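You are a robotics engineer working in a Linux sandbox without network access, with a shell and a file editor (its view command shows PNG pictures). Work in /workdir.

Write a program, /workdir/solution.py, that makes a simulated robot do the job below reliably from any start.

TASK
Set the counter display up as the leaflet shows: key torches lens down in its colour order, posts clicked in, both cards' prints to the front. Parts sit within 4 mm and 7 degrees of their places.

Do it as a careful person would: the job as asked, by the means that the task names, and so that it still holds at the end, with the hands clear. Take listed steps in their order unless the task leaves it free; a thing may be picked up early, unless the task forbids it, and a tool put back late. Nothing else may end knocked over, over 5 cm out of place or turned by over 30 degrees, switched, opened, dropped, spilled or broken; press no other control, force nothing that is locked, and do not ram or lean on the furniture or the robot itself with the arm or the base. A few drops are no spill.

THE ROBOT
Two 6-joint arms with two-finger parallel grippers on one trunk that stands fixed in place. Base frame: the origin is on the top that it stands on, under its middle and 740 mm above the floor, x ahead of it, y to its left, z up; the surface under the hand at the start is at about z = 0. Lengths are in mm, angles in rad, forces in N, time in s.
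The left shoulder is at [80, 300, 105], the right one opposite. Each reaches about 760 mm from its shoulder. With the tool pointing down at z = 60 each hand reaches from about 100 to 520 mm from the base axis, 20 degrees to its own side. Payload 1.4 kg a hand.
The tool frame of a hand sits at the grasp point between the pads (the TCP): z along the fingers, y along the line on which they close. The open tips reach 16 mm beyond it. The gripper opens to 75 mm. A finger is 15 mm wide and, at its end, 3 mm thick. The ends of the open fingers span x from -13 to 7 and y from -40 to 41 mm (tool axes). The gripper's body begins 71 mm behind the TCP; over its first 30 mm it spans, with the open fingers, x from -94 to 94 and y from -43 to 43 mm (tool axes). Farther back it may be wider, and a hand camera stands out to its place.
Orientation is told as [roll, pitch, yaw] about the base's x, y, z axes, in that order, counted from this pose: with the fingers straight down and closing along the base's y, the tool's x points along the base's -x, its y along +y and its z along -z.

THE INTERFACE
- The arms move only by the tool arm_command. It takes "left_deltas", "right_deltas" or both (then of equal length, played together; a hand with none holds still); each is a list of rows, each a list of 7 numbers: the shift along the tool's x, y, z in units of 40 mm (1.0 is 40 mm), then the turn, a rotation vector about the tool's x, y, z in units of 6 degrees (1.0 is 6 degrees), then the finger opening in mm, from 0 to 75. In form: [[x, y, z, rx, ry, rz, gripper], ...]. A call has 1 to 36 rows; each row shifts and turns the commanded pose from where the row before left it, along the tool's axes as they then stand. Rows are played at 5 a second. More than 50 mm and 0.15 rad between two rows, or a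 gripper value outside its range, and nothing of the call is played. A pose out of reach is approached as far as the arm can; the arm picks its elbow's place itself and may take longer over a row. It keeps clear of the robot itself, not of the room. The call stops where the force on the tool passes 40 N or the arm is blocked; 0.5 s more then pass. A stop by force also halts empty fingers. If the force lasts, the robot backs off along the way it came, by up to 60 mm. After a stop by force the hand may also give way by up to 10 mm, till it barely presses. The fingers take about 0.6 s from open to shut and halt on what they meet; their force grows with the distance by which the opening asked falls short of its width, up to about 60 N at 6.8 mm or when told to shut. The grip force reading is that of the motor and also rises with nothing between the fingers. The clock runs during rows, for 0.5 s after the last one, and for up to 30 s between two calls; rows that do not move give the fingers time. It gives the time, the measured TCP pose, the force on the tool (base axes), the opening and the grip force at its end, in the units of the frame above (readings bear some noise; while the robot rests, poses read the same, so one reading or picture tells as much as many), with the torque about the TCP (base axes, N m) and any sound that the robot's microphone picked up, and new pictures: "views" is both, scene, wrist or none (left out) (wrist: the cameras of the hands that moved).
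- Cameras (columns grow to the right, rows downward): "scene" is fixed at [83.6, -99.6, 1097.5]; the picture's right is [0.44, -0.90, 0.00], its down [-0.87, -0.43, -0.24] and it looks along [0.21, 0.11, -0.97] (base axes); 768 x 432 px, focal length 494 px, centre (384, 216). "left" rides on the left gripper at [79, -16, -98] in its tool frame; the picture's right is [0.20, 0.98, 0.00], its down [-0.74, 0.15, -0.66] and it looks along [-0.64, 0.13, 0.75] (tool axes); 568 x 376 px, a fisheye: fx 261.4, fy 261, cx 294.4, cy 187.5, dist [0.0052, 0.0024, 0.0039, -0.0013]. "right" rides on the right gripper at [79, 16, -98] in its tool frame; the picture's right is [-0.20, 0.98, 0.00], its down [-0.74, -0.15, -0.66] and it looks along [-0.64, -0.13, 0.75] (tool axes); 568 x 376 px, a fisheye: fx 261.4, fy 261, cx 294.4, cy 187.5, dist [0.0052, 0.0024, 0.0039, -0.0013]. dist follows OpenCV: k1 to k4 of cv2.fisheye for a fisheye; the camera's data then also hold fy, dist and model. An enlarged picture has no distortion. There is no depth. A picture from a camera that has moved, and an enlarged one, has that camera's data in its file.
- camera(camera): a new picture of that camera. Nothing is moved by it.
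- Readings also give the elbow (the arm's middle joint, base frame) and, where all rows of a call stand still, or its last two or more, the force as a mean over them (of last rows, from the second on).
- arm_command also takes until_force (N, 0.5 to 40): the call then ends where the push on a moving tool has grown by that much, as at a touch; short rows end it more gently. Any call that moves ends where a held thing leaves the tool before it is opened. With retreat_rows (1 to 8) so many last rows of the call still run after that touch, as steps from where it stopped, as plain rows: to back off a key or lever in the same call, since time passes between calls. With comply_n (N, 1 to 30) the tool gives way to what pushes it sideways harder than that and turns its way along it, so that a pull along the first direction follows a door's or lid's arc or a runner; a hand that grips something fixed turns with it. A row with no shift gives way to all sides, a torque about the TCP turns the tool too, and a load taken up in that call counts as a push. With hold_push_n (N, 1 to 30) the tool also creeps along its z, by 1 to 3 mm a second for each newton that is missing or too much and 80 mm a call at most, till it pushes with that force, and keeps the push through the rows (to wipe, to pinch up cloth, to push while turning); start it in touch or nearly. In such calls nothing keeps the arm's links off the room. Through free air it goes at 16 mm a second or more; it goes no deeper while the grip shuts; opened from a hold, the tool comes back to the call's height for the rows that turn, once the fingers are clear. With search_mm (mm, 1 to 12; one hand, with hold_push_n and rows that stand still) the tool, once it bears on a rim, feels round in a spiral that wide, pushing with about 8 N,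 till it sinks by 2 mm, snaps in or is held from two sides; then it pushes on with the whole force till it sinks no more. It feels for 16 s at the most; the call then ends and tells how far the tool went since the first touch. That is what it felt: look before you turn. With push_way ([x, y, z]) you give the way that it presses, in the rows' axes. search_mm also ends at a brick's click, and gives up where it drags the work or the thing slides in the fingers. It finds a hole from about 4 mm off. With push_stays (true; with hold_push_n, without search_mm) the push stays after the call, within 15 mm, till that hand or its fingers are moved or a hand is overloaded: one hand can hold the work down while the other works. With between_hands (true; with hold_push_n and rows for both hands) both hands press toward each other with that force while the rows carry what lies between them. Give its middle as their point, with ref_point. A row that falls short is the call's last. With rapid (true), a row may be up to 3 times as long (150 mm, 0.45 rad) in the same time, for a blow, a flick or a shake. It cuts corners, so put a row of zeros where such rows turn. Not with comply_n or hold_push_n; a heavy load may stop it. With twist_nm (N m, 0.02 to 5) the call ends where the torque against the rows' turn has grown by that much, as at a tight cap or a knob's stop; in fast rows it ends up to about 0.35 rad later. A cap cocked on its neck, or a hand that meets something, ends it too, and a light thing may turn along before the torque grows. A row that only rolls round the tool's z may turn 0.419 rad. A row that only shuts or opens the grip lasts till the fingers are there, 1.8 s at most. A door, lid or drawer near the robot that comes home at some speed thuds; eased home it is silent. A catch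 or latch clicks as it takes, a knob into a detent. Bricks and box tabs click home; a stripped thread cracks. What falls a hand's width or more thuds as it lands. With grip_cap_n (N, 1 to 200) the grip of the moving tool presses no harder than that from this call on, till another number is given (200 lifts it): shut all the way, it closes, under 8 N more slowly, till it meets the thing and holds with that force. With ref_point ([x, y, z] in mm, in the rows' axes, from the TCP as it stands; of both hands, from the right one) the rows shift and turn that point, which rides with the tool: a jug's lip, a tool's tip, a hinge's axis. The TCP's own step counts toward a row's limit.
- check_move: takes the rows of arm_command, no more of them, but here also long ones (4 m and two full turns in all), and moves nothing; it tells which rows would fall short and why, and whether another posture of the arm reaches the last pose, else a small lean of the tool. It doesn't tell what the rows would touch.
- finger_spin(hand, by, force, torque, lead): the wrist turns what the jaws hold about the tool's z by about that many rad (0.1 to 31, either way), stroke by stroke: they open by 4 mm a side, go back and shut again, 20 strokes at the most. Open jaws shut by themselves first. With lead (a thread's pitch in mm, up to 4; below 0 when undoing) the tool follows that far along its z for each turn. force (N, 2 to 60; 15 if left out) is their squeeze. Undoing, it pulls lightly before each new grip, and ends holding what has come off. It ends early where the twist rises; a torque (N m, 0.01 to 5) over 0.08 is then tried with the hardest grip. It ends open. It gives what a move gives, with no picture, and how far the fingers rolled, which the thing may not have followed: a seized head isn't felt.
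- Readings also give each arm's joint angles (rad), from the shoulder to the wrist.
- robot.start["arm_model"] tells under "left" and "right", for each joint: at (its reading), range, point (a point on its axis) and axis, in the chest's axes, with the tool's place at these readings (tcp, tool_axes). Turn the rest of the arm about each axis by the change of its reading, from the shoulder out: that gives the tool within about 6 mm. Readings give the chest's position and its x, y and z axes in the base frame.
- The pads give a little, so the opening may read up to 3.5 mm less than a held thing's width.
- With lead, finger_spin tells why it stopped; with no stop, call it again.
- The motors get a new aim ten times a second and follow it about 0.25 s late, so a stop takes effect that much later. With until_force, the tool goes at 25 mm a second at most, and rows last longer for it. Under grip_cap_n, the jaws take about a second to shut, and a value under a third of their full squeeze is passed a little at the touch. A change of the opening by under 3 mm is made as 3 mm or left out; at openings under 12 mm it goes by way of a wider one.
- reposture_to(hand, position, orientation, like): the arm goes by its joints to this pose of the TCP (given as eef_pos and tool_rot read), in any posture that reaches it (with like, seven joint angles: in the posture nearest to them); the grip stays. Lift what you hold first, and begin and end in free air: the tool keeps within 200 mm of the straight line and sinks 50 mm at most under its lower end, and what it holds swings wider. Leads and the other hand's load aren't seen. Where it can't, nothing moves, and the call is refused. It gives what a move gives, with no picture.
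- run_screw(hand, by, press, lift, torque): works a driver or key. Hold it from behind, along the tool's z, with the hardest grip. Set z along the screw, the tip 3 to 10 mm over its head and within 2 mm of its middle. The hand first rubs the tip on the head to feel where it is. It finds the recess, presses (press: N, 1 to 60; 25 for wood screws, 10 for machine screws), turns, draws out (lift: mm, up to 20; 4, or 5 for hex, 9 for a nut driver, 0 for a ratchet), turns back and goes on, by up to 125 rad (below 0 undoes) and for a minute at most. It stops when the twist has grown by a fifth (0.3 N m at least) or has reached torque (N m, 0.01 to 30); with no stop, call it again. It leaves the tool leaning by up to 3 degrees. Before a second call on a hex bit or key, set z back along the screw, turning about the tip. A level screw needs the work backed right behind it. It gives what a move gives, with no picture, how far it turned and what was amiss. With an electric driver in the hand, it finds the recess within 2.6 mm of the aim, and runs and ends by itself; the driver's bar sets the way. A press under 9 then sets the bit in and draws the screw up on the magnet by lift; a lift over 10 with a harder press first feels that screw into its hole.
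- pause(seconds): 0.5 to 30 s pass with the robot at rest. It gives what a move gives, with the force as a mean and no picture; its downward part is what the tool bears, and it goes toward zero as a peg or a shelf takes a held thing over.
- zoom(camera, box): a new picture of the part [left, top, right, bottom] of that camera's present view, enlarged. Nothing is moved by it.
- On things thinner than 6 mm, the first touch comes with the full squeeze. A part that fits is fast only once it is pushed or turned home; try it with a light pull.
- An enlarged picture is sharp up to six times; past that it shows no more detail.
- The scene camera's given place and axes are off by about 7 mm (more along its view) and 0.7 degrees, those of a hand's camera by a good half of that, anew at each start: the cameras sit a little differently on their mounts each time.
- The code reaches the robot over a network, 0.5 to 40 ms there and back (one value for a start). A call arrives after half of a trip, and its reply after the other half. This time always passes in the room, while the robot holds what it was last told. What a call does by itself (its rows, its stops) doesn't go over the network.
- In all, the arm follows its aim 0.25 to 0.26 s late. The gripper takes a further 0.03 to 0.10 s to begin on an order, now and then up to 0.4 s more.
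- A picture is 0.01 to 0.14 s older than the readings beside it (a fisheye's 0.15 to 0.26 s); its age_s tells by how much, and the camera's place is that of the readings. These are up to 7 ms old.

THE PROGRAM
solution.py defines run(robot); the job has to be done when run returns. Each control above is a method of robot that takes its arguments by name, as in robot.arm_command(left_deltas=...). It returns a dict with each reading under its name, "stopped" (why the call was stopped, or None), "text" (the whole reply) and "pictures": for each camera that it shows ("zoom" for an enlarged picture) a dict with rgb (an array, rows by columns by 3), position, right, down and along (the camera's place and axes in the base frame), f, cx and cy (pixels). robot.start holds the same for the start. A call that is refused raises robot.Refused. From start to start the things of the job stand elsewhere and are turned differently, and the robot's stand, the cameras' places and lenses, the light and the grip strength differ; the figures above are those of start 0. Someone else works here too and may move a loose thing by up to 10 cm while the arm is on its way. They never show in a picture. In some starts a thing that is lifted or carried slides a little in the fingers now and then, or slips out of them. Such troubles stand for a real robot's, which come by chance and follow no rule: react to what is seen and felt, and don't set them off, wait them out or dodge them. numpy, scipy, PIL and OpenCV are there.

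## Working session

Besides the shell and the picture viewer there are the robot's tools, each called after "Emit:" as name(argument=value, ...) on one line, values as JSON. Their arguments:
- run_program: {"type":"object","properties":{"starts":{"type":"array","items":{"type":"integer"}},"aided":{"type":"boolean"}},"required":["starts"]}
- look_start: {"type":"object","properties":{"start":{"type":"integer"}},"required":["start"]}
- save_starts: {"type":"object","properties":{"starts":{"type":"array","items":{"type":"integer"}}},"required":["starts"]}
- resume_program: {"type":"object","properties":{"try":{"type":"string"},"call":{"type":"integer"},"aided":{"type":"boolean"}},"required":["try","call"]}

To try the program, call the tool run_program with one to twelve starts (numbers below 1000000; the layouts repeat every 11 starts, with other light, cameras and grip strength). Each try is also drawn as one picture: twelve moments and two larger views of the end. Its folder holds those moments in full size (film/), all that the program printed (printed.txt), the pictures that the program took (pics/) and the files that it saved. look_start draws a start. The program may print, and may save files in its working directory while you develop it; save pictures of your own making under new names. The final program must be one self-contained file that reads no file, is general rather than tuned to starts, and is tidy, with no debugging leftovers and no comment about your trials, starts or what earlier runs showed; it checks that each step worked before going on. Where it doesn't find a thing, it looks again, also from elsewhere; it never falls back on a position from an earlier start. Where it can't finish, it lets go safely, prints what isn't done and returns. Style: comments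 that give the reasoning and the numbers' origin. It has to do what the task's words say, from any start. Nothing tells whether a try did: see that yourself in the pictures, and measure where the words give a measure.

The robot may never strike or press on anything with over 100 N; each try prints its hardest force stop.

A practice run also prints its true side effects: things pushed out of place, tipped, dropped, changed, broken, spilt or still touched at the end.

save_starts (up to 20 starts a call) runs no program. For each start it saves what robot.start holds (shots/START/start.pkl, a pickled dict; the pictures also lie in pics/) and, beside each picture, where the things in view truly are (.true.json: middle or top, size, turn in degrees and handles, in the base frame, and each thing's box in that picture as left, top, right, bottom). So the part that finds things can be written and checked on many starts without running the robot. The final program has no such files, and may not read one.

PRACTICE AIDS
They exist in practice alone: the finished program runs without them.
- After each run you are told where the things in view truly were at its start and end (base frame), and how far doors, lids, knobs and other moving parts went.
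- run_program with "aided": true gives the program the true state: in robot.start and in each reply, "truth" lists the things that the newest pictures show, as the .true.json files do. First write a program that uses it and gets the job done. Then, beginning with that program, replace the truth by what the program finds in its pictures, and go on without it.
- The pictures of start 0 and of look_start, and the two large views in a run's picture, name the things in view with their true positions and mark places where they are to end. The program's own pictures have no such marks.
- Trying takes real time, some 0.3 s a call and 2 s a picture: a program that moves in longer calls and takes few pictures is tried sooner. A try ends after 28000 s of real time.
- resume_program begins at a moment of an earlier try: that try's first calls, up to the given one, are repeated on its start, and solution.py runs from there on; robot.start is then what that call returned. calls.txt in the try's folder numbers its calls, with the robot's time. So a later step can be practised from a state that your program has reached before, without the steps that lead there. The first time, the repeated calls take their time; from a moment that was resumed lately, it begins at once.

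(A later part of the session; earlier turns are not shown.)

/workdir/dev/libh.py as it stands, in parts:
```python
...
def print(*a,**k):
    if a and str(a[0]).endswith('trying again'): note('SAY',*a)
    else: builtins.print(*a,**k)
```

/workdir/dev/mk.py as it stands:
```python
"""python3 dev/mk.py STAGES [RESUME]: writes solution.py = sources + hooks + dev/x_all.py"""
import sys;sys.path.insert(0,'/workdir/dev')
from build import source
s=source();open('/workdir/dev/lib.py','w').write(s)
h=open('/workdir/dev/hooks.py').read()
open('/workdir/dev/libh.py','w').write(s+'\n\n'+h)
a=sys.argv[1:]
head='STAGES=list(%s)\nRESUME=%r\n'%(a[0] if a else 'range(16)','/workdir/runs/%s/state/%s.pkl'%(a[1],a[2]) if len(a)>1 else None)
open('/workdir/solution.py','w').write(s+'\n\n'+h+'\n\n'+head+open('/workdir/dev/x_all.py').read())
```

Emit:
run_program(starts=[171,172,173,174,175,176,177,178,179,180,181])

```text
start 171: the program ran to its end; ended at 1274 s after 862 calls; force stops 0; side effects: none; picture: runs/046_start171/film.png
truly, at the start (base frame, mm): display base middle [358.0, -270.0, 15.0], turned 164.0 degrees; low step middle [138.0, -498.0, 12.0], turned 130.0 degrees; key torch middle [369.0, -13.0, 11.0], turned 83.0 degrees; key torch middle [281.0, -110.0, 11.0], turned 71.0 degrees; key torch middle [408.0, 148.0, 11.0], turned 96.0 degrees; key torch middle [225.0, 41.0, 11.0], turned 81.0 degrees; tall step middle [349.0, -521.0, 24.0], turned 68.0 degrees; key torch middle [264.0, -33.0, 11.0], turned 84.0 degrees; key torch middle [468.0, 13.0, 11.0], turned 98.0 degrees; key torch middle [337.0, 68.0, 11.0], turned 74.0 degrees; key torch middle [385.0, -118.0, 11.0], turned 102.0 degrees; post cap middle [129.0, -225.0,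 8.0], turned 156.0 degrees; post cap middle [383.0, 246.0, 8.0], turned 77.0 degrees; header card middle [539.0, -538.0, 36.0], turned -103.0 degrees; price card middle [489.0, -526.0, 23.0], turned -103.0 degrees; display post middle [512.0, -429.0, 84.0], turned -103.0 degrees
truly, at the end (base frame, mm): display base middle [371.0, -281.0, 15.0], turned -166.0 degrees; low step middle [364.0, -253.0, 22.0], turned -166.0 degrees; key torch middle [354.0, -307.0, 74.0], turned -167.0 degrees; key torch middle [307.0, -318.0, 74.0], turned -168.0 degrees; key torch middle [341.0, -258.0, 50.0], turned -167.0 degrees; key torch middle [294.0, -270.0, 50.0], turned -167.0 degrees; tall step middle [376.0, -301.0, 34.0], turned -166.0 degrees; key torch middle [446.0, -285.0, 74.0], turned -167.0 degrees; key torch middle [400.0, -295.0, 74.0], turned -166.0 degrees; key torch middle [433.0, -235.0, 50.0], turned -167.0 degrees; key torch middle [387.0, -247.0, 50.0], turned -167.0 degrees; post cap middle [482.0, -315.0, 165.0], turned -166.0 degrees; post cap middle [288.0, -362.0, 165.0], turned -166.0 degrees; header card middle [385.0, -339.0, 125.0], turned -166.0 degrees; price card middle [356.0, -220.0, 27.0], turned -166.0 degrees; display post middle [482.0, -314.0, 88.0], turned -167.0 degrees
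The display is set up.

start 172: the program ran to its end; ended at 1149 s after 846 calls; force stops 0; side effects: none; picture: runs/046_start172/film.png
truly, at the start (base frame, mm): display base middle [270.0, -238.0, 15.0], turned -92.0 degrees; low step middle [29.0, -484.0, 12.0], turned -54.0 degrees; key torch middle [421.0, -8.0, 11.0], turned 89.0 degrees; key torch middle [123.0, -103.0, 11.0], turned 96.0 degrees; key torch middle [422.0, 186.0, 11.0], turned 89.0 degrees; key torch middle [127.0, 22.0, 11.0], turned 112.0 degrees; tall step middle [275.0, -489.0, 24.0], turned -68.0 degrees; key torch middle [240.0, 1.0, 11.0], turned 89.0 degrees; key torch middle [328.0, 139.0, 11.0], turned 46.0 degrees; key torch middle [165.0, 196.0, 11.0], turned 96.0 degrees; key torch middle [327.0, -55.0, 11.0], turned 54.0 degrees; post cap middle [437.0, 74.0, 8.0], turned 68.0 degrees; post cap middle [451.0, -163.0, 8.0], turned 35.0 degrees; header card middle [480.0, -438.0, 36.0], turned -116.0 degrees; price card middle [432.0, -414.0, 23.0], turned -116.0 degrees; display post middle [478.0, -325.0, 84.0], turned -116.0 degrees
truly, at the end (base frame, mm): display base middle [320.0, -224.0, 15.0], turned -9.0 degrees; low step middle [316.0, -253.0, 22.0], turned -9.0 degrees; key torch middle [347.0, -208.0, 74.0], turned -10.0 degrees; key torch middle [292.0, -250.0, 50.0], turned -10.0 degrees; key torch middle [340.0, -257.0, 50.0], turned -10.0 degrees; key torch middle [300.0, -200.0, 74.0], turned -10.0 degrees; tall step middle [323.0, -203.0, 34.0], turned -9.0 degrees; key torch middle [252.0, -193.0, 74.0], turned -9.0 degrees; key torch middle [387.0, -265.0, 50.0], turned -10.0 degrees; key torch middle [245.0, -243.0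, 50.0], turned -10.0 degrees; key torch middle [394.0, -215.0, 74.0], turned -10.0 degrees; post cap middle [428.0, -181.0, 165.0], turned -9.0 degrees; post cap middle [230.0, -151.0, 165.0], turned -9.0 degrees; header card middle [329.0, -166.0, 125.0], turned -9.0 degrees; price card middle [310.0, -287.0, 27.0], turned -9.0 degrees; display post middle [230.0, -150.0, 88.0], turned -9.0 degrees
The display is set up.

start 173: the program ran to its end; ended at 1238 s after 844 calls; force stops 0; side effects: none; picture: runs/046_start173/film.png
truly, at the start (base frame, mm): display base middle [288.0, -79.0, 15.0], turned 169.0 degrees; low step middle [171.0, -371.0, 12.0], turned -87.0 degrees; key torch middle [361.0, 180.0, 11.0], turned 81.0 degrees; key torch middle [122.0, 70.0, 11.0], turned 46.0 degrees; key torch middle [324.0, 327.0, 11.0], turned 65.0 degrees; key torch middle [163.0, 242.0, 11.0], turned 75.0 degrees; tall step middle [244.0, -401.0, 24.0], turned 88.0 degrees; key torch middle [229.0, 96.0, 11.0], turned 97.0 degrees; key torch middle [443.0, 155.0, 11.0], turned 82.0 degrees; key torch middle [226.0, 346.0, 11.0], turned 59.0 degrees; key torch middle [318.0, 58.0, 11.0], turned 95.0 degrees; post cap middle [384.0, 255.0, 8.0], turned 169.0 degrees; post cap middle [426.0, 62.0, 8.0], turned 149.0 degrees; header card middle [421.0, -399.0, 36.0], turned -114.0 degrees; price card middle [373.0, -378.0, 23.0], turned -114.0 degrees; display post middle [414.0, -286.0, 84.0], turned -114.0 degrees
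truly, at the end (base frame, mm): display base middle [354.0, -142.0, 15.0], turned -131.0 degrees; low step middle [333.0, -123.0, 22.0], turned 49.0 degrees; key torch middle [354.0, -174.0, 74.0], turned -133.0 degrees; key torch middle [348.0, -106.0, 50.0], turned -132.0 degrees; key torch middle [317.0, -141.0, 50.0], turned -132.0 degrees; key torch middle [285.0, -178.0, 50.0], turned -132.0 degrees; tall step middle [370.0, -156.0, 34.0], turned -131.0 degrees; key torch middle [417.0, -103.0, 74.0], turned -133.0 degrees; key torch middle [385.0, -138.0, 74.0], turned -132.0 degrees; key torch middle [381.0, -69.0, 50.0], turned -131.0 degrees; key torch middle [322.0, -211.0, 74.0], turned -133.0 degrees; post cap middle [332.0, -256.0, 165.0], turned 48.0 degrees; post cap middle [465.0, -105.0, 165.0], turned -131.0 degrees; header card middle [399.0, -181.0, 125.0], turned -131.0 degrees; price card middle [307.0, -100.0, 27.0], turned -132.0 degrees; display post middle [465.0, -106.0, 88.0], turned -131.0 degrees
no free way for the left arm; trying again
no free way for the left arm; trying again
no free way for the left arm; trying again
The display is set up.

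start 174: the program ran to its end; ended at 1193 s after 829 calls; force stops 0; side effects: none; picture: runs/046_start174/film.png
truly, at the start (base frame, mm): display base middle [385.0, 217.0, 15.0], turned -85.0 degrees; low step middle [140.0, 146.0, 12.0], turned -152.0 degrees; key torch middle [380.0, 482.0, 11.0], turned 66.0 degrees; key torch middle [240.0, 392.0, 11.0], turned 104.0 degrees; key torch middle [409.0, 624.0, 11.0], turned 107.0 degrees; key torch middle [277.0, 543.0, 11.0], turned 80.0 degrees; tall step middle [239.0, -143.0, 24.0], turned -40.0 degrees; key torch middle [238.0, 472.0, 11.0], turned 96.0 degrees; key torch middle [380.0, 548.0, 11.0], turned 79.0 degrees; key torch middle [309.0, 652.0, 11.0], turned 91.0 degrees; key torch middle [363.0, 409.0, 11.0], turned 86.0 degrees; post cap middle [209.0, 313.0, 8.0], turned 92.0 degrees; post cap middle [220.0, 607.0, 8.0], turned 128.0 degrees; header card middle [521.0, -47.0, 36.0], turned -70.0 degrees; price card middle [472.0, -65.0, 23.0], turned -70.0 degrees; display post middle [437.0, 29.0, 84.0], turned -70.0 degrees
truly, at the end (base frame, mm): display base middle [234.0, -57.0, 15.0], turned -98.0 degrees; low step middle [205.0, -53.0, 22.0], turned 82.0 degrees; key torch middle [252.0, -84.0, 74.0], turned -99.0 degrees; key torch middle [246.0, -131.0, 74.0], turned -99.0 degrees; key torch middle [202.0, -77.0, 50.0], turned -98.0 degrees; key torch middle [258.0, -36.0, 74.0], turned -98.0 degrees; tall step middle [255.0, -60.0, 34.0], turned 82.0 degrees; key torch middle [265.0, 11.0, 74.0], turned -99.0 degrees; key torch middle [195.0, -125.0, 50.0], turned -98.0 degrees; key torch middle [215.0, 18.0, 50.0], turned -99.0 degrees; key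 torch middle [209.0, -29.0, 50.0], turned -99.0 degrees; post cap middle [306.0, 34.0, 165.0], turned -98.0 degrees; post cap middle [279.0, -164.0, 165.0], turned 81.0 degrees; header card middle [293.0, -66.0, 125.0], turned -98.0 degrees; price card middle [172.0, -48.0, 27.0], turned -98.0 degrees; display post middle [306.0, 34.0, 88.0], turned -99.0 degrees
no free way for the right arm; trying again
The display is set up.

start 175: the program ran to its end; ended at 1124 s after 808 calls; force stops 0; side effects: none; picture: runs/046_start175/film.png
truly, at the start (base frame, mm): display base middle [340.0, -273.0, 15.0], turned 27.0 degrees; low step middle [80.0, -477.0, 12.0], turned 159.0 degrees; key torch middle [389.0, -13.0, 11.0], turned 79.0 degrees; key torch middle [265.0, -100.0, 11.0], turned 69.0 degrees; key torch middle [413.0, 156.0, 11.0], turned 100.0 degrees; key torch middle [287.0, 39.0, 11.0], turned 77.0 degrees; tall step middle [355.0, -537.0, 24.0], turned -116.0 degrees; key torch middle [269.0, -25.0, 11.0], turned 73.0 degrees; key torch middle [447.0, 64.0, 11.0], turned 77.0 degrees; key torch middle [280.0, 107.0, 11.0], turned 77.0 degrees; key torch middle [401.0, -106.0, 11.0], turned 89.0 degrees; post cap middle [151.0, 85.0, 8.0], turned 50.0 degrees; post cap middle [153.0, -76.0, 8.0], turned 133.0 degrees; header card middle [610.0, -525.0, 36.0], turned -109.0 degrees; price card middle [561.0, -508.0, 23.0], turned -109.0 degrees; display post middle [593.0, -414.0, 84.0], turned -109.0 degrees
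truly, at the end (base frame, mm): display base middle [390.0, -295.0, 15.0], turned -18.0 degrees; low step middle [381.0, -322.0, 22.0], turned -18.0 degrees; key torch middle [419.0, -283.0, 74.0], turned -20.0 degrees; key torch middle [358.0, -315.0, 50.0], turned -19.0 degrees; key torch middle [405.0, -330.0, 50.0], turned -20.0 degrees; key torch middle [374.0, -268.0, 74.0], turned -20.0 degrees; tall step middle [397.0, -275.0, 34.0], turned 162.0 degrees; key torch middle [329.0, -253.0, 74.0], turned -19.0 degrees; key torch middle [450.0, -345.0, 50.0], turned -20.0 degrees; key torch middle [312.0, -299.0, 50.0], turned -20.0 degrees; key torch middle [466.0, -299.0, 74.0], turned -19.0 degrees; post cap middle [504.0, -270.0, 165.0], turned -18.0 degrees; post cap middle [314.0, -208.0, 165.0], turned -18.0 degrees; header card middle [409.0, -239.0, 125.0], turned -18.0 degrees; price card middle [369.0, -355.0, 27.0], turned -18.0 degrees; display post middle [314.0, -207.0, 88.0], turned -18.0 degrees
The display is set up.

start 176: the program ran to its end; ended at 1066 s after 793 calls; force stops 0; side effects: none; picture: runs/046_start176/film.png
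truly, at the start (base frame, mm): display base middle [355.0, -84.0, 15.0], turned 93.0 degrees; low step middle [602.0, -240.0, 12.0], turned 94.0 degrees; key torch middle [373.0, 182.0, 11.0], turned 66.0 degrees; key torch middle [186.0, 28.0, 11.0], turned 61.0 degrees; key torch middle [480.0, 201.0, 11.0], turned 98.0 degrees; key torch middle [259.0, 244.0, 11.0], turned 87.0 degrees; tall step middle [206.0, -347.0, 24.0], turned -81.0 degrees; key torch middle [262.0, 103.0, 11.0], turned 89.0 degrees; key torch middle [394.0, 289.0, 11.0], turned 69.0 degrees; key torch middle [233.0, 332.0, 11.0], turned 88.0 degrees; key torch middle [408.0, 95.0, 11.0], turned 95.0 degrees; post cap middle [479.0, -34.0, 8.0], turned -23.0 degrees; post cap middle [181.0, 134.0, 8.0], turned -72.0 degrees; header card middle [466.0, -356.0, 36.0], turned -82.0 degrees; price card middle [415.0, -363.0, 23.0], turned -82.0 degrees; display post middle [401.0, -264.0, 84.0], turned -82.0 degrees
truly, at the end (base frame, mm): display base middle [285.0, -96.0, 15.0], turned 14.0 degrees; low step middle [293.0, -125.0, 22.0], turned -166.0 degrees; key torch middle [304.0, -70.0, 74.0], turned 13.0 degrees; key torch middle [270.0, -131.0, 50.0], turned 12.0 degrees; key torch middle [316.0, -118.0, 50.0], turned 12.0 degrees; key torch middle [257.0, -81.0, 74.0], turned 13.0 degrees; tall step middle [281.0, -75.0, 34.0], turned 14.0 degrees; key torch middle [211.0, -93.0, 74.0], turned 12.0 degrees; key torch middle [363.0, -108.0, 50.0], turned 13.0 degrees; key torch middle [223.0, -142.0, 50.0], turned 13.0 degrees; key torch middle [351.0, -59.0, 74.0], turned 13.0 degrees; post cap middle [368.0, -15.0, 165.0], turned 14.0 degrees; post cap middle [174.0, -62.0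, 165.0], turned 13.0 degrees; header card middle [271.0, -38.0, 125.0], turned 14.0 degrees; price card middle [300.0, -157.0, 27.0], turned 14.0 degrees; display post middle [174.0, -62.0, 88.0], turned 13.0 degrees
The display is set up.

start 177: the program ran to its end; ended at 1146 s after 855 calls; force stops 0; side effects: none; picture: runs/046_start177/film.png
truly, at the start (base frame, mm): display base middle [362.0, -108.0, 15.0], turned 4.0 degrees; low step middle [107.0, -107.0, 12.0], turned -86.0 degrees; key torch middle [478.0, 150.0, 11.0], turned 90.0 degrees; key torch middle [186.0, 78.0, 11.0], turned 93.0 degrees; key torch middle [406.0, 331.0, 11.0], turned 71.0 degrees; key torch middle [195.0, 231.0, 11.0], turned 60.0 degrees; tall step middle [220.0, -460.0, 24.0], turned -103.0 degrees; key torch middle [290.0, 183.0, 11.0], turned 69.0 degrees; key torch middle [414.0, 254.0, 11.0], turned 75.0 degrees; key torch middle [299.0, 342.0, 11.0], turned 35.0 degrees; key torch middle [485.0, 37.0, 11.0], turned 107.0 degrees; post cap middle [480.0, 284.0, 8.0], turned 47.0 degrees; post cap middle [311.0, 57.0, 8.0], turned -121.0 degrees; header card middle [586.0, -257.0, 36.0], turned -92.0 degrees; price card middle [534.0, -256.0, 23.0], turned -92.0 degrees; display post middle [537.0, -156.0, 84.0], turned -92.0 degrees
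truly, at the end (base frame, mm): display base middle [325.0, -147.0, 15.0], turned 1.0 degrees; low step middle [326.0, -176.0, 22.0], turned 1.0 degrees; key torch middle [348.0, -126.0, 74.0], turned 0.0 degrees; key torch middle [301.0, -176.0, 50.0], turned 0.0 degrees; key torch middle [350.0, -175.0, 50.0], turned 1.0 degrees; key torch middle [301.0, -127.0, 74.0], turned 0.0 degrees; tall step middle [325.0, -126.0, 34.0], turned 1.0 degrees; key torch middle [253.0, -128.0, 74.0], turned 0.0 degrees; key torch middle [398.0, -174.0, 50.0], turned 0.0 degrees; key torch middle [254.0, -177.0, 50.0], turned 0.0 degrees; key torch middle [396.0, -126.0, 74.0], turned 0.0 degrees; post cap middle [424.0, -86.0, 165.0], turned -179.0 degrees; post cap middle [224.0, -91.0, 165.0], turned -179.0 degrees; header card middle [324.0, -88.0, 125.0], turned 1.0 degrees; price card middle [327.0, -211.0, 27.0], turned 1.0 degrees; display post middle [224.0, -91.0, 88.0], turned 1.0 degrees
The display is set up.

start 178: the program ran to its end; ended at 1293 s after 940 calls; force stops 0; side effects: none; picture: runs/046_start178/film.png
truly, at the start (base frame, mm): display base middle [269.0, -273.0, 15.0], turned -12.0 degrees; low step middle [99.0, -493.0, 12.0], turned -46.0 degrees; key torch middle [418.0, -14.0, 11.0], turned 77.0 degrees; key torch middle [280.0, -130.0, 11.0], turned 101.0 degrees; key torch middle [384.0, 110.0, 11.0], turned 71.0 degrees; key torch middle [254.0, 39.0, 11.0], turned 77.0 degrees; tall step middle [432.0, -525.0, 24.0], turned -66.0 degrees; key torch middle [157.0, -66.0, 11.0], turned 98.0 degrees; key torch middle [407.0, 47.0, 11.0], turned 81.0 degrees; key torch middle [206.0, 118.0, 11.0], turned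 95.0 degrees; key torch middle [385.0, -117.0, 11.0], turned 108.0 degrees; post cap middle [301.0, 196.0, 8.0], turned 16.0 degrees; post cap middle [452.0, 111.0, 8.0], turned 66.0 degrees; header card middle [581.0, -475.0, 36.0], turned -93.0 degrees; price card middle [529.0, -472.0, 23.0], turned -93.0 degrees; display post middle [534.0, -372.0, 84.0], turned -93.0 degrees
truly, at the end (base frame, mm): display base middle [342.0, -283.0, 15.0], turned -5.0 degrees; low step middle [340.0, -312.0, 22.0], turned 175.0 degrees; key torch middle [368.0, -265.0, 74.0], turned -5.0 degrees; key torch middle [317.0, -311.0, 50.0], turned -6.0 degrees; key torch middle [365.0, -314.0, 50.0], turned -6.0 degrees; key torch middle [320.0, -260.0, 74.0], turned -6.0 degrees; tall step middle [344.0, -262.0, 34.0], turned -5.0 degrees; key torch middle [273.0, -257.0, 74.0], turned -5.0 degrees; key torch middle [413.0, -318.0, 50.0], turned -6.0 degrees; key torch middle [269.0, -307.0, 50.0], turned -5.0 degrees; key torch middle [416.0, -268.0, 74.0], turned -6.0 degrees; post cap middle [447.0, -231.0, 165.0], turned -4.0 degrees; post cap middle [247.0, -216.0, 165.0], turned -4.0 degrees; header card middle [346.0, -224.0, 125.0], turned -4.0 degrees; price card middle [338.0, -346.0, 27.0], turned -5.0 degrees; display post middle [247.0, -216.0, 88.0], turned -5.0 degrees
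the post does not go into its seat; trying again
The display is set up.

start 179: the program ran to its end; ended at 1082 s after 824 calls; force stops 0; side effects: none; picture: runs/046_start179/film.png
truly, at the start (base frame, mm): display base middle [278.0, -273.0, 15.0], turned -54.0 degrees; low step middle [569.0, -508.0, 12.0], turned 91.0 degrees; key torch middle [384.0, -24.0, 11.0], turned 74.0 degrees; key torch middle [284.0, -87.0, 11.0], turned 84.0 degrees; key torch middle [469.0, 136.0, 11.0], turned 32.0 degrees; key torch middle [164.0, 26.0, 11.0], turned 69.0 degrees; tall step middle [171.0, -471.0, 24.0], turned -178.0 degrees; key torch middle [283.0, 18.0, 11.0], turned 61.0 degrees; key torch middle [469.0, -29.0, 11.0], turned 89.0 degrees; key torch middle [335.0, 132.0, 11.0], turned 47.0 degrees; key torch middle [406.0, -95.0, 11.0], turned 84.0 degrees; post cap middle [100.0, -105.0, 8.0], turned 120.0 degrees; post cap middle [483.0, -137.0, 8.0], turned -82.0 degrees; header card middle [463.0, -568.0, 36.0], turned -94.0 degrees; price card middle [411.0, -564.0, 23.0], turned -94.0 degrees; display post middle [418.0, -465.0, 84.0], turned -94.0 degrees
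truly, at the end (base frame, mm): display base middle [352.0, -292.0, 15.0], turned -26.0 degrees; low step middle [340.0, -318.0, 22.0], turned 154.0 degrees; key torch middle [382.0, -284.0, 74.0], turned -27.0 degrees; key torch middle [318.0, -308.0, 50.0], turned -28.0 degrees; key torch middle [361.0, -329.0, 50.0], turned -28.0 degrees; key torch middle [404.0, -351.0, 50.0], turned -27.0 degrees; tall step middle [361.0, -273.0, 34.0], turned 154.0 degrees; key torch middle [295.0, -243.0, 74.0], turned -27.0 degrees; key torch middle [340.0, -263.0, 74.0], turned -26.0 degrees; key torch middle [275.0, -288.0, 50.0], turned -28.0 degrees; key torch middle [426.0, -305.0, 74.0], turned -26.0 degrees; post cap middle [468.0, -283.0, 165.0], turned -25.0 degrees; post cap middle [288.0, -196.0, 165.0], turned -27.0 degrees; header card middle [378.0, -239.0, 125.0], turned -26.0 degrees; price card middle [325.0, -348.0, 27.0], turned -26.0 degrees; display post middle [288.0, -195.0, 88.0], turned -26.0 degrees
the pictures disagree on where the price card is; trying again
The display is set up.

start 180: the program ran to its end; ended at 1330 s after 879 calls; force stops 0; side effects: none; picture: runs/046_start180/film.png
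truly, at the start (base frame, mm): display base middle [182.0, 107.0, 15.0], turned 83.0 degrees; low step middle [261.0, -107.0, 12.0], turned -20.0 degrees; key torch middle [406.0, 386.0, 11.0], turned 75.0 degrees; key torch middle [382.0, 200.0, 11.0], turned 82.0 degrees; key torch middle [401.0, 516.0, 11.0], turned 63.0 degrees; key torch middle [194.0, 345.0, 11.0], turned 71.0 degrees; tall step middle [398.0, 60.0, 24.0], turned -158.0 degrees; key torch middle [287.0, 396.0, 11.0], turned 92.0 degrees; key torch middle [385.0, 448.0, 11.0], turned 81.0 degrees; key torch middle [206.0, 487.0, 11.0], turned 75.0 degrees; key torch middle [403.0, 316.0, 11.0], turned 59.0 degrees; post cap middle [572.0, 38.0, 8.0], turned 120.0 degrees; post cap middle [233.0, 570.0, 8.0], turned 64.0 degrees; header card middle [489.0, -168.0, 36.0], turned -90.0 degrees; price card middle [437.0, -169.0, 23.0], turned -90.0 degrees; display post middle [437.0, -69.0, 84.0], turned -90.0 degrees
truly, at the end (base frame, mm): display base middle [241.0, -16.0, 15.0], turned -94.0 degrees; low step middle [212.0, -14.0, 22.0], turned -94.0 degrees; key torch middle [261.0, -41.0, 74.0], turned -95.0 degrees; key torch middle [257.0, -89.0, 74.0], turned -95.0 degrees; key torch middle [210.0, -38.0, 50.0], turned -95.0 degrees; key torch middle [264.0, 6.0, 74.0], turned -96.0 degrees; tall step middle [262.0, -17.0, 34.0], turned -94.0 degrees; key torch middle [268.0, 54.0, 74.0], turned -95.0 degrees; key torch middle [206.0, -85.0, 50.0], turned -95.0 degrees; key torch middle [218.0, 58.0, 50.0], turned -95.0 degrees; key torch middle [214.0, 10.0, 50.0], turned -95.0 degrees; post cap middle [307.0, 79.0, 165.0], turned -95.0 degrees; post cap middle [292.0, -120.0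, 165.0], turned 86.0 degrees; header card middle [299.0, -21.0, 125.0], turned -94.0 degrees; price card middle [178.0, -12.0, 27.0], turned -94.0 degrees; display post middle [307.0, 79.0, 88.0], turned -94.0 degrees
The display is set up.

start 181: the program ran to its end; ended at 1152 s after 817 calls; force stops 0; side effects: none; picture: runs/046_start181/film.png
truly, at the start (base frame, mm): display base middle [261.0, -278.0, 15.0], turned -126.0 degrees; low step middle [145.0, -503.0, 12.0], turned -33.0 degrees; key torch middle [413.0, -17.0, 11.0], turned 75.0 degrees; key torch middle [303.0, -100.0, 11.0], turned 79.0 degrees; key torch middle [411.0, 154.0, 11.0], turned 48.0 degrees; key torch middle [285.0, 48.0, 11.0], turned 81.0 degrees; tall step middle [347.0, -541.0, 24.0], turned -97.0 degrees; key torch middle [291.0, -27.0, 11.0], turned 76.0 degrees; key torch middle [372.0, 81.0, 11.0], turned 79.0 degrees; key torch middle [187.0, 67.0, 11.0], turned 61.0 degrees; key torch middle [399.0, -101.0, 11.0], turned 74.0 degrees; post cap middle [440.0, -253.0, 8.0], turned -86.0 degrees; post cap middle [122.0, -89.0, 8.0], turned 95.0 degrees; header card middle [534.0, -541.0, 36.0], turned -61.0 degrees; price card middle [488.0, -566.0, 23.0], turned -61.0 degrees; display post middle [440.0, -478.0, 84.0], turned -61.0 degrees
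truly, at the end (base frame, mm): display base middle [301.0, -340.0, 15.0], turned -39.0 degrees; low step middle [283.0, -362.0, 22.0], turned 141.0 degrees; key torch middle [332.0, -338.0, 74.0], turned -40.0 degrees; key torch middle [263.0, -347.0, 50.0], turned -40.0 degrees; key torch middle [301.0, -377.0, 50.0], turned -40.0 degrees; key torch middle [295.0, -308.0, 74.0], turned -41.0 degrees; tall step middle [314.0, -323.0, 34.0], turned -39.0 degrees; key torch middle [258.0, -277.0, 74.0], turned -40.0 degrees; key torch middle [338.0, -407.0, 50.0], turned -40.0 degrees; key torch middle [227.0, -317.0, 50.0], turned -40.0 degrees; key torch middle [370.0, -369.0, 74.0], turned -40.0 degrees; post cap middle [260.0, -230.0, 165.0], turned -40.0 degrees; post cap middle [416.0, -357.0, 165.0], turned -40.0 degrees; header card middle [338.0, -294.0, 125.0], turned -39.0 degrees; price card middle [261.0, -389.0, 27.0], turned -39.0 degrees; display post middle [260.0, -231.0, 88.0], turned -40.0 degrees
The display is set up.
```

```bash
cd /workdir && ls runs/046_start171 runs/046_start171/film && python3 -c "
from PIL import Image;im=Image.open('runs/046_start171/film.png');print(im.size)"; cat dev/mkd.py dev/x_drop.py
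```

```text
runs/046_start171:
calls.txt
film
film.png
pics
printed.txt
solution.py

runs/046_start171/film:
00_0s.png
01_34s.png
02_88s.png
03_131s.png
04_193s.png
05_306s.png
06_424s.png
07_655s.png
08_774s.png
09_912s.png
10_1123s.png
11_1274s.png
(1280, 1000)
"""python3 dev/mkd.py STAGES DROPS CHANCE: the practice build with injected drops"""
import sys,subprocess
subprocess.run(['python3','/workdir/dev/mk.py',sys.argv[1]])
open('/workdir/solution.py','a').write('\nDROPS=%r\nCHANCE=%s\n'%(sys.argv[2].split(','),sys.argv[3])+open('/workdir/dev/x_drop.py').read())
# drops injected in practice
class Drop: rng=None;done=set();left=None
_cmd=Hand.command
def _command(s,poses,opening=None,**o):
    if Drop.left is not None and s.held is not None and opening is None and not o:
        if Drop.left+2<=len(poses):
            k=Drop.left;Drop.left=None;t=s.held
            steps=[to_vector(inv(a)@b) for a,b in zip([s.aim]+poses,poses[:k+2])]
            rows=[[*map(float,d[:3]/40),*map(float,d[3:]/(6*DEG)),0. if i<k else min(75.,s.held_width+5)] for i,d in enumerate(steps)]
            s.cell.call('arm_command',**{s.side+'_deltas':rows});s.aim=poses[k+1]
            note('DROP',t.name,brief(t.pose))
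            _cmd(s,[s.aim]*2,0)
            note('DROP did not leave');return _cmd(s,poses[k+2:] or [s.aim],0)
        Drop.left=max(0,Drop.left-len(poses))
    return _cmd(s,poses,opening,**o)
Hand.command=_command
_grip=Worker.grip
def _grip2(s,hand,thing,grasp):
    _grip(s,hand,thing,grasp)
    if thing.name in DROPS and thing not in Drop.done and Drop.rng.random()<CHANCE:
        Drop.left=int(Drop.rng.integers(2,17))
    Drop.done.add(thing)
Worker.grip=_grip2
_x_run=run
def _work(s):
    Drop.rng=np.random.default_rng(int(abs(s.robot.start['pictures']['scene']['position'][0])*1000)+int(time.time()))
    s.survey();s.read_leaflet();s.place_base()
    for k in STAGES:
        try: s.fill(*s.places[k])
        except Trouble as e:
            print('GAVE UP',e);dump();s.withdraw()
            if k in(0,1,10,11): break
    s.return_rack()
Job.work=_work
_take=Worker.take
TIPPED=set()
def _take2(s,hand,thing,grasp):
    if not(globals().get('TIP_OVER') and thing.name in DROPS and thing not in TIPPED): return _take(s,hand,thing,grasp)
    TIPPED.add(thing);Drop.done.add(thing);_take(s,hand,thing,grasp);r=Drop.rng;n=3000
    roll=r.choice((-1,1))*r.uniform(55,100)*DEG
    P=np.array([on_table(r.uniform(150,480),r.uniform(-500,-100),r.uniform(0,6.28))@shift(z=r.uniform(60,120))@turn(x=roll) for _ in range(n)])
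    q=hand.posture(P@inv(thing.local));k=np.flatnonzero(leeway(q)>.1)
    k=k[hand.clearance(q[k],s.obstacles(hand),40,load=hand.load())>12]
    if not len(k): note('DROP none');return
    hand.travel(q[k[0]]);note('DROP',thing.name,brief(thing.pose))
    s.call('arm_command',**{hand.side+'_deltas':[[0,0,0,0,0,0,70.]]*3+[[0,0,-.8,0,0,0,70.]]*0});hand.jaws(0);note('DROP did not leave')
Worker.take=_take2
```

View /workdir/runs/046_start173/film.png

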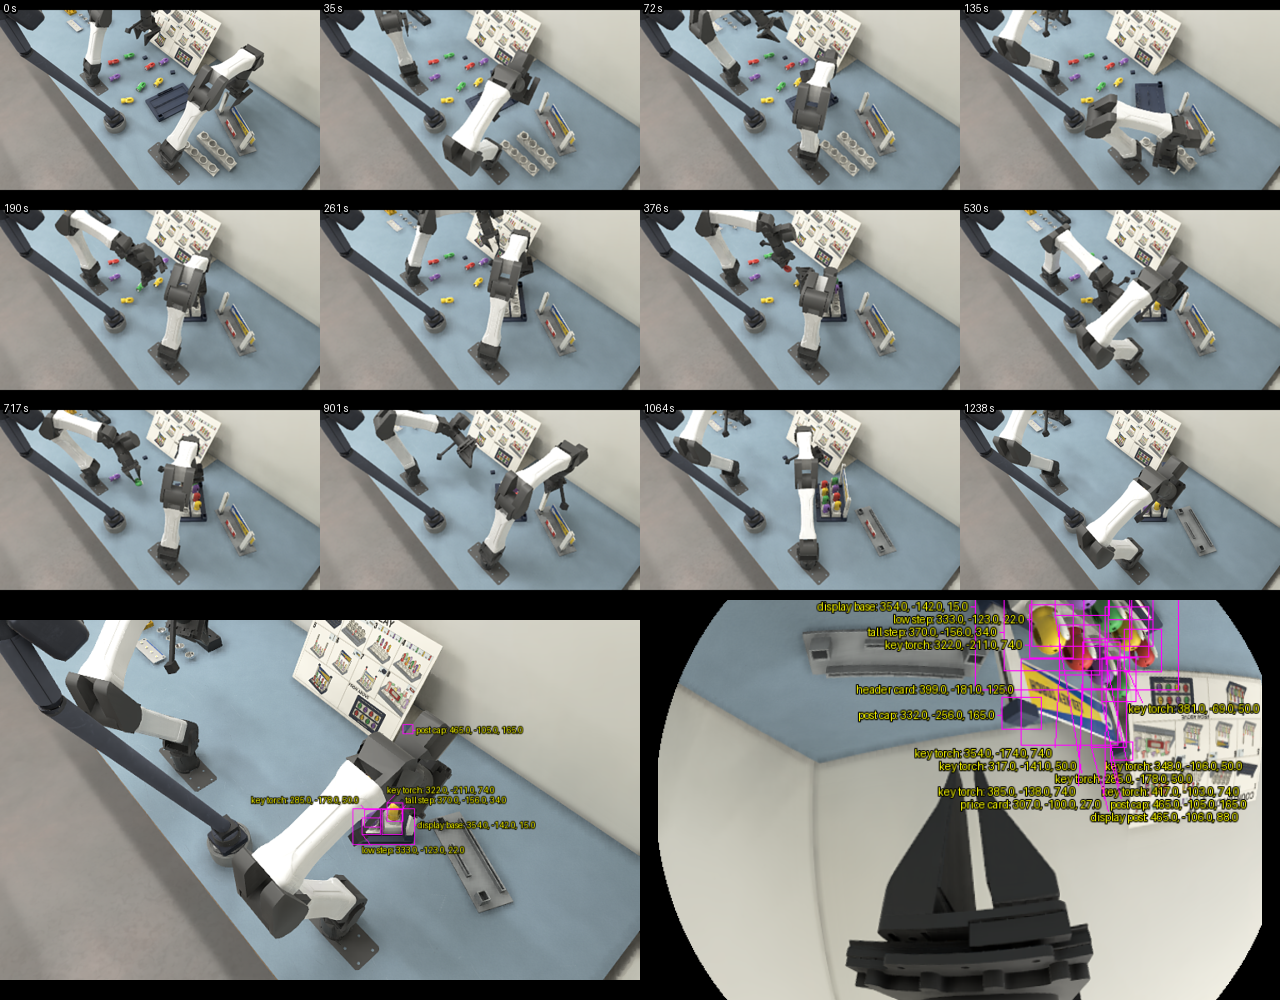

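```bash
cd /workdir && cat src/g_hand.py && tail -5 runs/046_start173/calls.txt | cut -c1-300
```

```text
# ----------------------------------------------------------------------------
# Moving a hand
# ----------------------------------------------------------------------------
def pose_in(reply, side):
    T = shift(*reply[side + "_eef_pos"])
    T[:3, :3] = Rotation.from_euler("xyz", reply[side + "_tool_rot"]).as_matrix()
    return T @ POINTING_DOWN


def camera_in(picture):
    T = shift(*picture["position"])
    T[:3, :3] = Rotation.from_matrix(np.array([picture["right"], picture["down"], picture["along"]]).T).as_matrix()
    return T


def straight(A, B, pace, swing=0.12):
    """Poses from A to B, at most pace mm and swing rad apart."""
    distance, angle = apart(A, B)
    n = int(np.ceil(max(distance / pace, angle / swing, 1)))
    return [between(A, B, (k + 1) / n) for k in range(n)]


def released(width):
    """The opening that lets go: 4 mm a side, less for a card, which has the torches close behind it."""
    return np.minimum(width + np.minimum(width + 2, 8), 75)


class Hand(Arm):
    """An arm with its controls. It keeps the commanded pose, since rows count from there."""

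    # A joint comes to rest this far behind its command (rad); measured on stairs of small steps.
    FRICTION = np.array([0.002, 0.0035, 0.002, 0.004, 0.0045, 0.0045])
    # The joints' springs (N m/rad), from the torques read while pressing.
    STIFFNESS = np.array([80, 80, 80, 10, 10, 10])
    # Points whose travel stands for that of the whole hand.
    OUTLIERS = np.array([(0, 0, 0), (90, 0, -100), (-90, 0, -100), (-44, 0, -200)], float)

    def __init__(self, cell, side, start):
        foot = np.add(start["chest position"], start["arm_model"][side]["point"][0])
        super().__init__(cell.belief, side, shift(*foot[:2].round()))
        self.cell, self.aim, self.ordered = cell, pose_in(start, side), 75.0
        self.droop, self.held_width, self.failures, self.refusals = np.zeros(6), 0.0, 0, []
        self.seats = set()  # those that the held thing came from or is bound for
        # Drawn back and raised, the left arm also turned away from the work.
        self.rest = np.array([0.5 if side == "left" else 0.0, -0.65, 1.8, 1.25, 0, 0])
        self.take(start)

    def take(self, reply):
        self.read(pose_in(reply, self.side))
        self.opening = reply[self.side + "_gripper_width"]

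    def bodies(self):
        """What the cameras see of the arm; the fingers come first."""
        fingers = [Fixture(shape, shift(y=side * self.opening / 2), self) for side, shape in zip((1, -1), FINGER_SHAPES)]
        return fingers + [Fixture(shape, np.eye(4), self) for shape in (WRIST_SHAPE, CAMERA_SHAPES[self.side])] + [
            Fixture(shape, self.frames()[k]) for k, shape in LINK_SHAPES.items()]

    def load(self):
        return () if self.held is None else apply(self.held.local, self.held.kind.points)

    def grasp(self):
        """The present hold, told like one of a kind's grasps."""
        return inv(self.held.local), self.held_width, released(self.held_width), 0.0

    def emptied(self):
        return self.opening < max(self.held_width - 8, 0.4 * self.held_width)

    def command(self, poses, opening=None, **options):
        """Plays poses, given as the motors read them. Returns the last reply."""
        self.ordered = self.ordered if opening is None else float(np.clip(opening, 0, 75))
        for first in range(0, len(poses), 36):
            part = poses[first:first + 36]
            steps = [to_vector(inv(a) @ b) for a, b in zip([self.aim] + part, part)]
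            rows = [[*map(float, d[:3] / 40), *map(float, d[3:] / (6 * DEG)), self.ordered] for d in steps]
            reply = self.cell.call("arm_command", **{self.side + "_deltas": rows}, **options)
            short = "out of reach" in reply["text"]
            if short:
                self.refusals.append(joint_angles(inv(self.home) @ part[-1]))
            # After a stop, a row that fell short or a call that feels its way, the command is where the tool is.
            gave = reply["stopped"] or short or "hold_push_n" in options
            self.aim = self.reading(self.q) if gave else part[-1]
            if self.held is not None and self.emptied():
                raise Trouble(f"the {self.held.name} has left the {self.side} hand")
            if short or (reply["stopped"] and "until_force" not in options):
                raise Trouble(f"the {self.side} arm stopped short: {reply['stopped'] or 'out of reach'}")
        return reply

    def jaws(self, opening, squeeze=200):
        """Opens to that width, or shuts with that force."""
        self.command([self.aim] * 2, opening, grip_cap_n=squeeze)

    def aim_at(self, pose):
        """The command under which the tool comes to rest at this true pose, and the posture there."""
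        q = self.posture(pose)
        if leeway(q) < -0.02:
            raise NoWay(f"the {self.side} arm cannot reach a pose")
        lead = self.droop + self.FRICTION * np.tanh((q - self.q) / 0.004)
        return self.reading(np.clip(q + lead, LOWEST, HIGHEST)), q

    def glide(self, pose, pace=20.0, free=True, **options):
        """Goes straight to a true pose. In free air, what it misses by goes into the next aim."""
        aim, q = self.aim_at(pose)
        reply = self.command(straight(self.aim, aim, pace), **options)
        if free:
            self.droop = np.clip(self.droop + 0.6 * (q - self.q), -0.06, 0.06)
        return reply

    def pressing(self, q, point, force):
        """The command under which the hand, in the postures q, presses straight down at a point: each joint is
        told just so far beyond. A command that merely lay lower would also push sideways, enough to tip the display."""
        levers = [np.cross(T[..., :3, joint[1]], point - T[..., :3, 3])[..., 2] for T, joint in zip(self.frames_at(q), JOINTS)]
        return q - force * np.stack(levers, -1) / 1000 / self.STIFFNESS

    def strength(self, q, point):
        """The hardest such push (N). The robot takes an arm for blocked that is some 140 mm or 0.5 rad behind its command."""
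        forces = np.arange(2, 47, 4)
        aims = np.array([self.pressing(q, point, force) for force in forces])
        lag = inv(self.reading(q)) @ self.reading(aims)
        able = (norm(lag[..., :3, 3], axis=-1) < 135) & (np.trace(lag, axis1=-2, axis2=-1) > 2 + 2 * np.cos(0.5)) & (leeway(aims) > -0.03)
        return forces[np.maximum(able.cumprod(0).sum(0) - 1, 0)]

    def press(self, q, point, force):
        aim = self.reading(np.clip(self.pressing(q, point, force) + self.droop, LOWEST, HIGHEST))
        self.command(straight(self.aim, aim, 8) + [aim] * 2)

    def trace(self, postures):
        """Goes slowly through postures that lie close together."""
        poses = [self.aim]
        for pose in self.reading(np.clip(postures + self.droop, LOWEST, HIGHEST)):
            poses += straight(poses[-1], pose, 15, 0.08)
        self.command(poses[1:])

    def settle(self, pose, near, point=(0, 0, 0), axis=Z, tries=5):
        """Goes to a pose till a point of the tool is that near to its place, and twice as near across an axis."""
        for _ in range(tries):
            miss = apply(self.pose, point) - apply(pose, point)
            along = miss @ axis
            if norm(miss - along * axis) < near and abs(along) < 2 * near and apart(self.pose, pose)[1] < 0.015 * near:
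                return
            self.glide(pose)

    def strides(self, a, b):
        """How far the hand goes (mm) between postures."""
        points = [apply(joint_frames(q)[6], self.OUTLIERS) for q in (a, b)]
        return norm(points[0] - points[1], axis=-1).max(-1)

    def route(self, goal, obstacles, opening, margin=18.0):
        """Postures from here to the goal that keep the margin: the shortest way over a net of trial postures."""
        ends, load = np.array([self.q, goal]), self.load()
        at_ends = self.clearance(ends, obstacles, opening, load=load)

        def spare(q):
            # Close to an end the way needs little more room than the end itself has.
            needed = np.min([0.8 * min(gap, 1.25 * gap) - 1 + 0.2 * self.strides(q, end) for gap, end in zip(at_ends, ends)], 0)
            return np.minimum(self.clearance(q, obstacles, opening, load=load) - np.minimum(needed, margin),
                              leeway(q) - min(leeway(ends).min() - 0.01, 0.03))

        def leg(a, b):
            return np.linspace(a, b, 3 + int(np.abs(b - a) @ (500, 500, 400, 250, 200, 100) / 20))

        if spare(leg(*ends)).min() > 0:
            return ends
        random, tools = self.cell.random, self.frames_at(ends)[6]
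        raised = [moved(T, way * d) for T in tools for way in (Z, -T[:3, 2]) for d in (15, 35, 60, 100, 150)]
        raised = self.posture(np.array(raised))
        for count in (40, 100, 250):
            along = np.clip(random.uniform(-0.3, 1.3, (6 * count, 1)), 0, 1)
            nodes = ends[0] + along * (goal - ends[0]) + random.normal(size=(6 * count, 6)) * random.uniform(0.05, 0.6, (6 * count, 1))
            nodes = np.vstack([raised, nodes])
            nodes = nodes[leeway(nodes) > 0.02]
            nodes = np.vstack([ends, nodes[spare(nodes) > 0][:count]])
            lengths = norm((nodes[:, None] - nodes) * (1, 1, 1, 0.7, 0.7, 0.4), axis=2) + 0.05
            clear = set()
            for _ in range(4 * count):
                total, before = dijkstra(lengths, indices=0, return_predecessors=True)
                if not np.isfinite(total[1]):
                    break
                way = [1]
                while way[0]:
                    way.insert(0, before[way[0]])
                for a, b in zip(way, way[1:]):
                    if (a, b) not in clear and spare(leg(nodes[a], nodes[b])).min() <= 0:
                        lengths[a, b] = lengths[b, a] = np.inf
                        break
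                    clear.add((a, b))
                else:
                    return nodes[way]
        raise NoWay(f"no free way for the {self.side} arm")

    def make_room(self, postures, opening):
        """Parks the other arm if it is idle and in the way of these postures, turned aside if need be."""
        other = self.cell.other(self)

        def gap(q):
            return min(self.clearance(postures, Obstacles(other.blocks(q), -np.inf), opening, load=self.load()).min(), 30)

        if other.held is None and gap(other.q) < 30:
            rests = other.rest + np.outer((0, -0.5, 0.5, -1, 1), np.eye(6)[0])
            free = other.clearance(rests, Obstacles(self.cell.fixed_blocks()), other.opening) > 20
            rest = max(rests[free], key=lambda rest: gap(rest) // 10, default=other.rest)
            if np.abs(other.q - rest).max() > 0.1:
                other.travel(rest, yielding=True)

    def travel(self, goal, opening=None, yielding=False):
        """Goes to a posture round all that is known, more slowly where there is little room."""
        widest = max(opening or 0, self.opening)
        if not yielding:
            self.make_room(np.linspace(self.q, goal, 20), widest)
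        obstacles = self.cell.obstacles(self, transit=True)
        way, poses = self.route(goal, obstacles, widest), []
        for a, b in zip(way, way[1:]):
            q = np.linspace(a, b, 60)
            tools = self.reading(q)
            pace = np.clip(self.clearance(q[1:], obstacles, widest, load=self.load()) + 10, 15, 45)
            swing = Rotation.from_matrix(np.swapaxes(tools[1:, :3, :3], 1, 2) @ tools[:-1, :3, :3]).magnitude()
            rows = np.maximum.reduce([self.strides(q[1:], q[:-1]) / pace, swing / 0.13, np.full(59, np.abs(b - a).max() / 59 / 0.16)])
            rows = np.r_[0, np.cumsum(rows)] + 1e-9 * np.arange(60)
            # Half a row at each end of a leg eases the start and keeps the late arm from cutting the corner.
            at = np.linspace(0, rows[-1], 2 * int(np.ceil(rows[-1])) + 1)
            t = np.interp(np.r_[at[1::2], rows[-1]], rows, np.linspace(0, 1, 60))
            poses += list(self.reading(a + t[:, None] * (b - a)))
        self.command(straight(self.aim, poses[0], 20) + poses[1:], opening)
        self.droop = np.clip(goal - self.q - self.FRICTION * np.tanh((goal - way[-2]) / 0.004), -0.06, 0.06) * 0.7

    def park(self):
        self.travel(self.rest, yielding=True)

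    def rise(self):
        """From the start straight up over the posts' height; the wrist gets that high only when it leans."""
        self.glide(shift(*self.pose[:2, 3], 210) @ turn(z=self.q[0]) @ turn(y=-20 * DEG) @ POINTING_DOWN)

    def way_out(self, tool, opening):
        """The freest straight way (a vector) on which the open fingers come to a grasp or leave it."""
        self.make_room(self.posture(tool[None]), opening)
        obstacles, back = self.cell.obstacles(self), tool[:3, :3] @ FINGER_BACK
        # Straight back or up is best; else any way will do that keeps the fingers in their planes.
        ways = [back, Z, -tool[:3, 2], unit(Z - tool[:3, 2])] + [(tool @ turn(y=a * DEG))[:3, 2] for a in range(0, 360, 30)]
        options = []
        for (k, way), length in itertools.product(enumerate(ways), (28, 50)):
            q = self.posture(moved(tool, np.outer(np.linspace(0.15, 1, 7), way * length)))
            spare = leeway(q).min()
            if spare > min(0.01, leeway(self.posture(tool))):
                gaps = self.clearance(q, obstacles, opening, True)
                worth = min(gaps.min(), 3) * 2 + min(gaps[-1], 10) / 2 + min(gaps[-1], 25) / 8 + min(spare, 0.1) * 30 + length / 25
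                options.append((worth - 1.5 * (k > 3), way * length))
        worth, way = max(options, key=lambda option: option[0], default=(-np.inf, None))
        if worth < -20:
            raise NoWay(f"the {self.side} arm has no way in or out")
        return way

    def back_out(self):
        """Draws the open fingers back, farther if they are still beside something."""
        for _ in range(3):
            self.glide(moved(self.pose, self.way_out(self.pose, self.opening)), pace=10)
            if self.clearance(self.q[None], self.cell.obstacles(self), self.opening, True)[0] > 6:
                return
840 1231.7 s zoom
841 1231.7 s zoom
842 1231.8 s zoom
843 1235.6 s arm_command
844 1237.7 s arm_command
```

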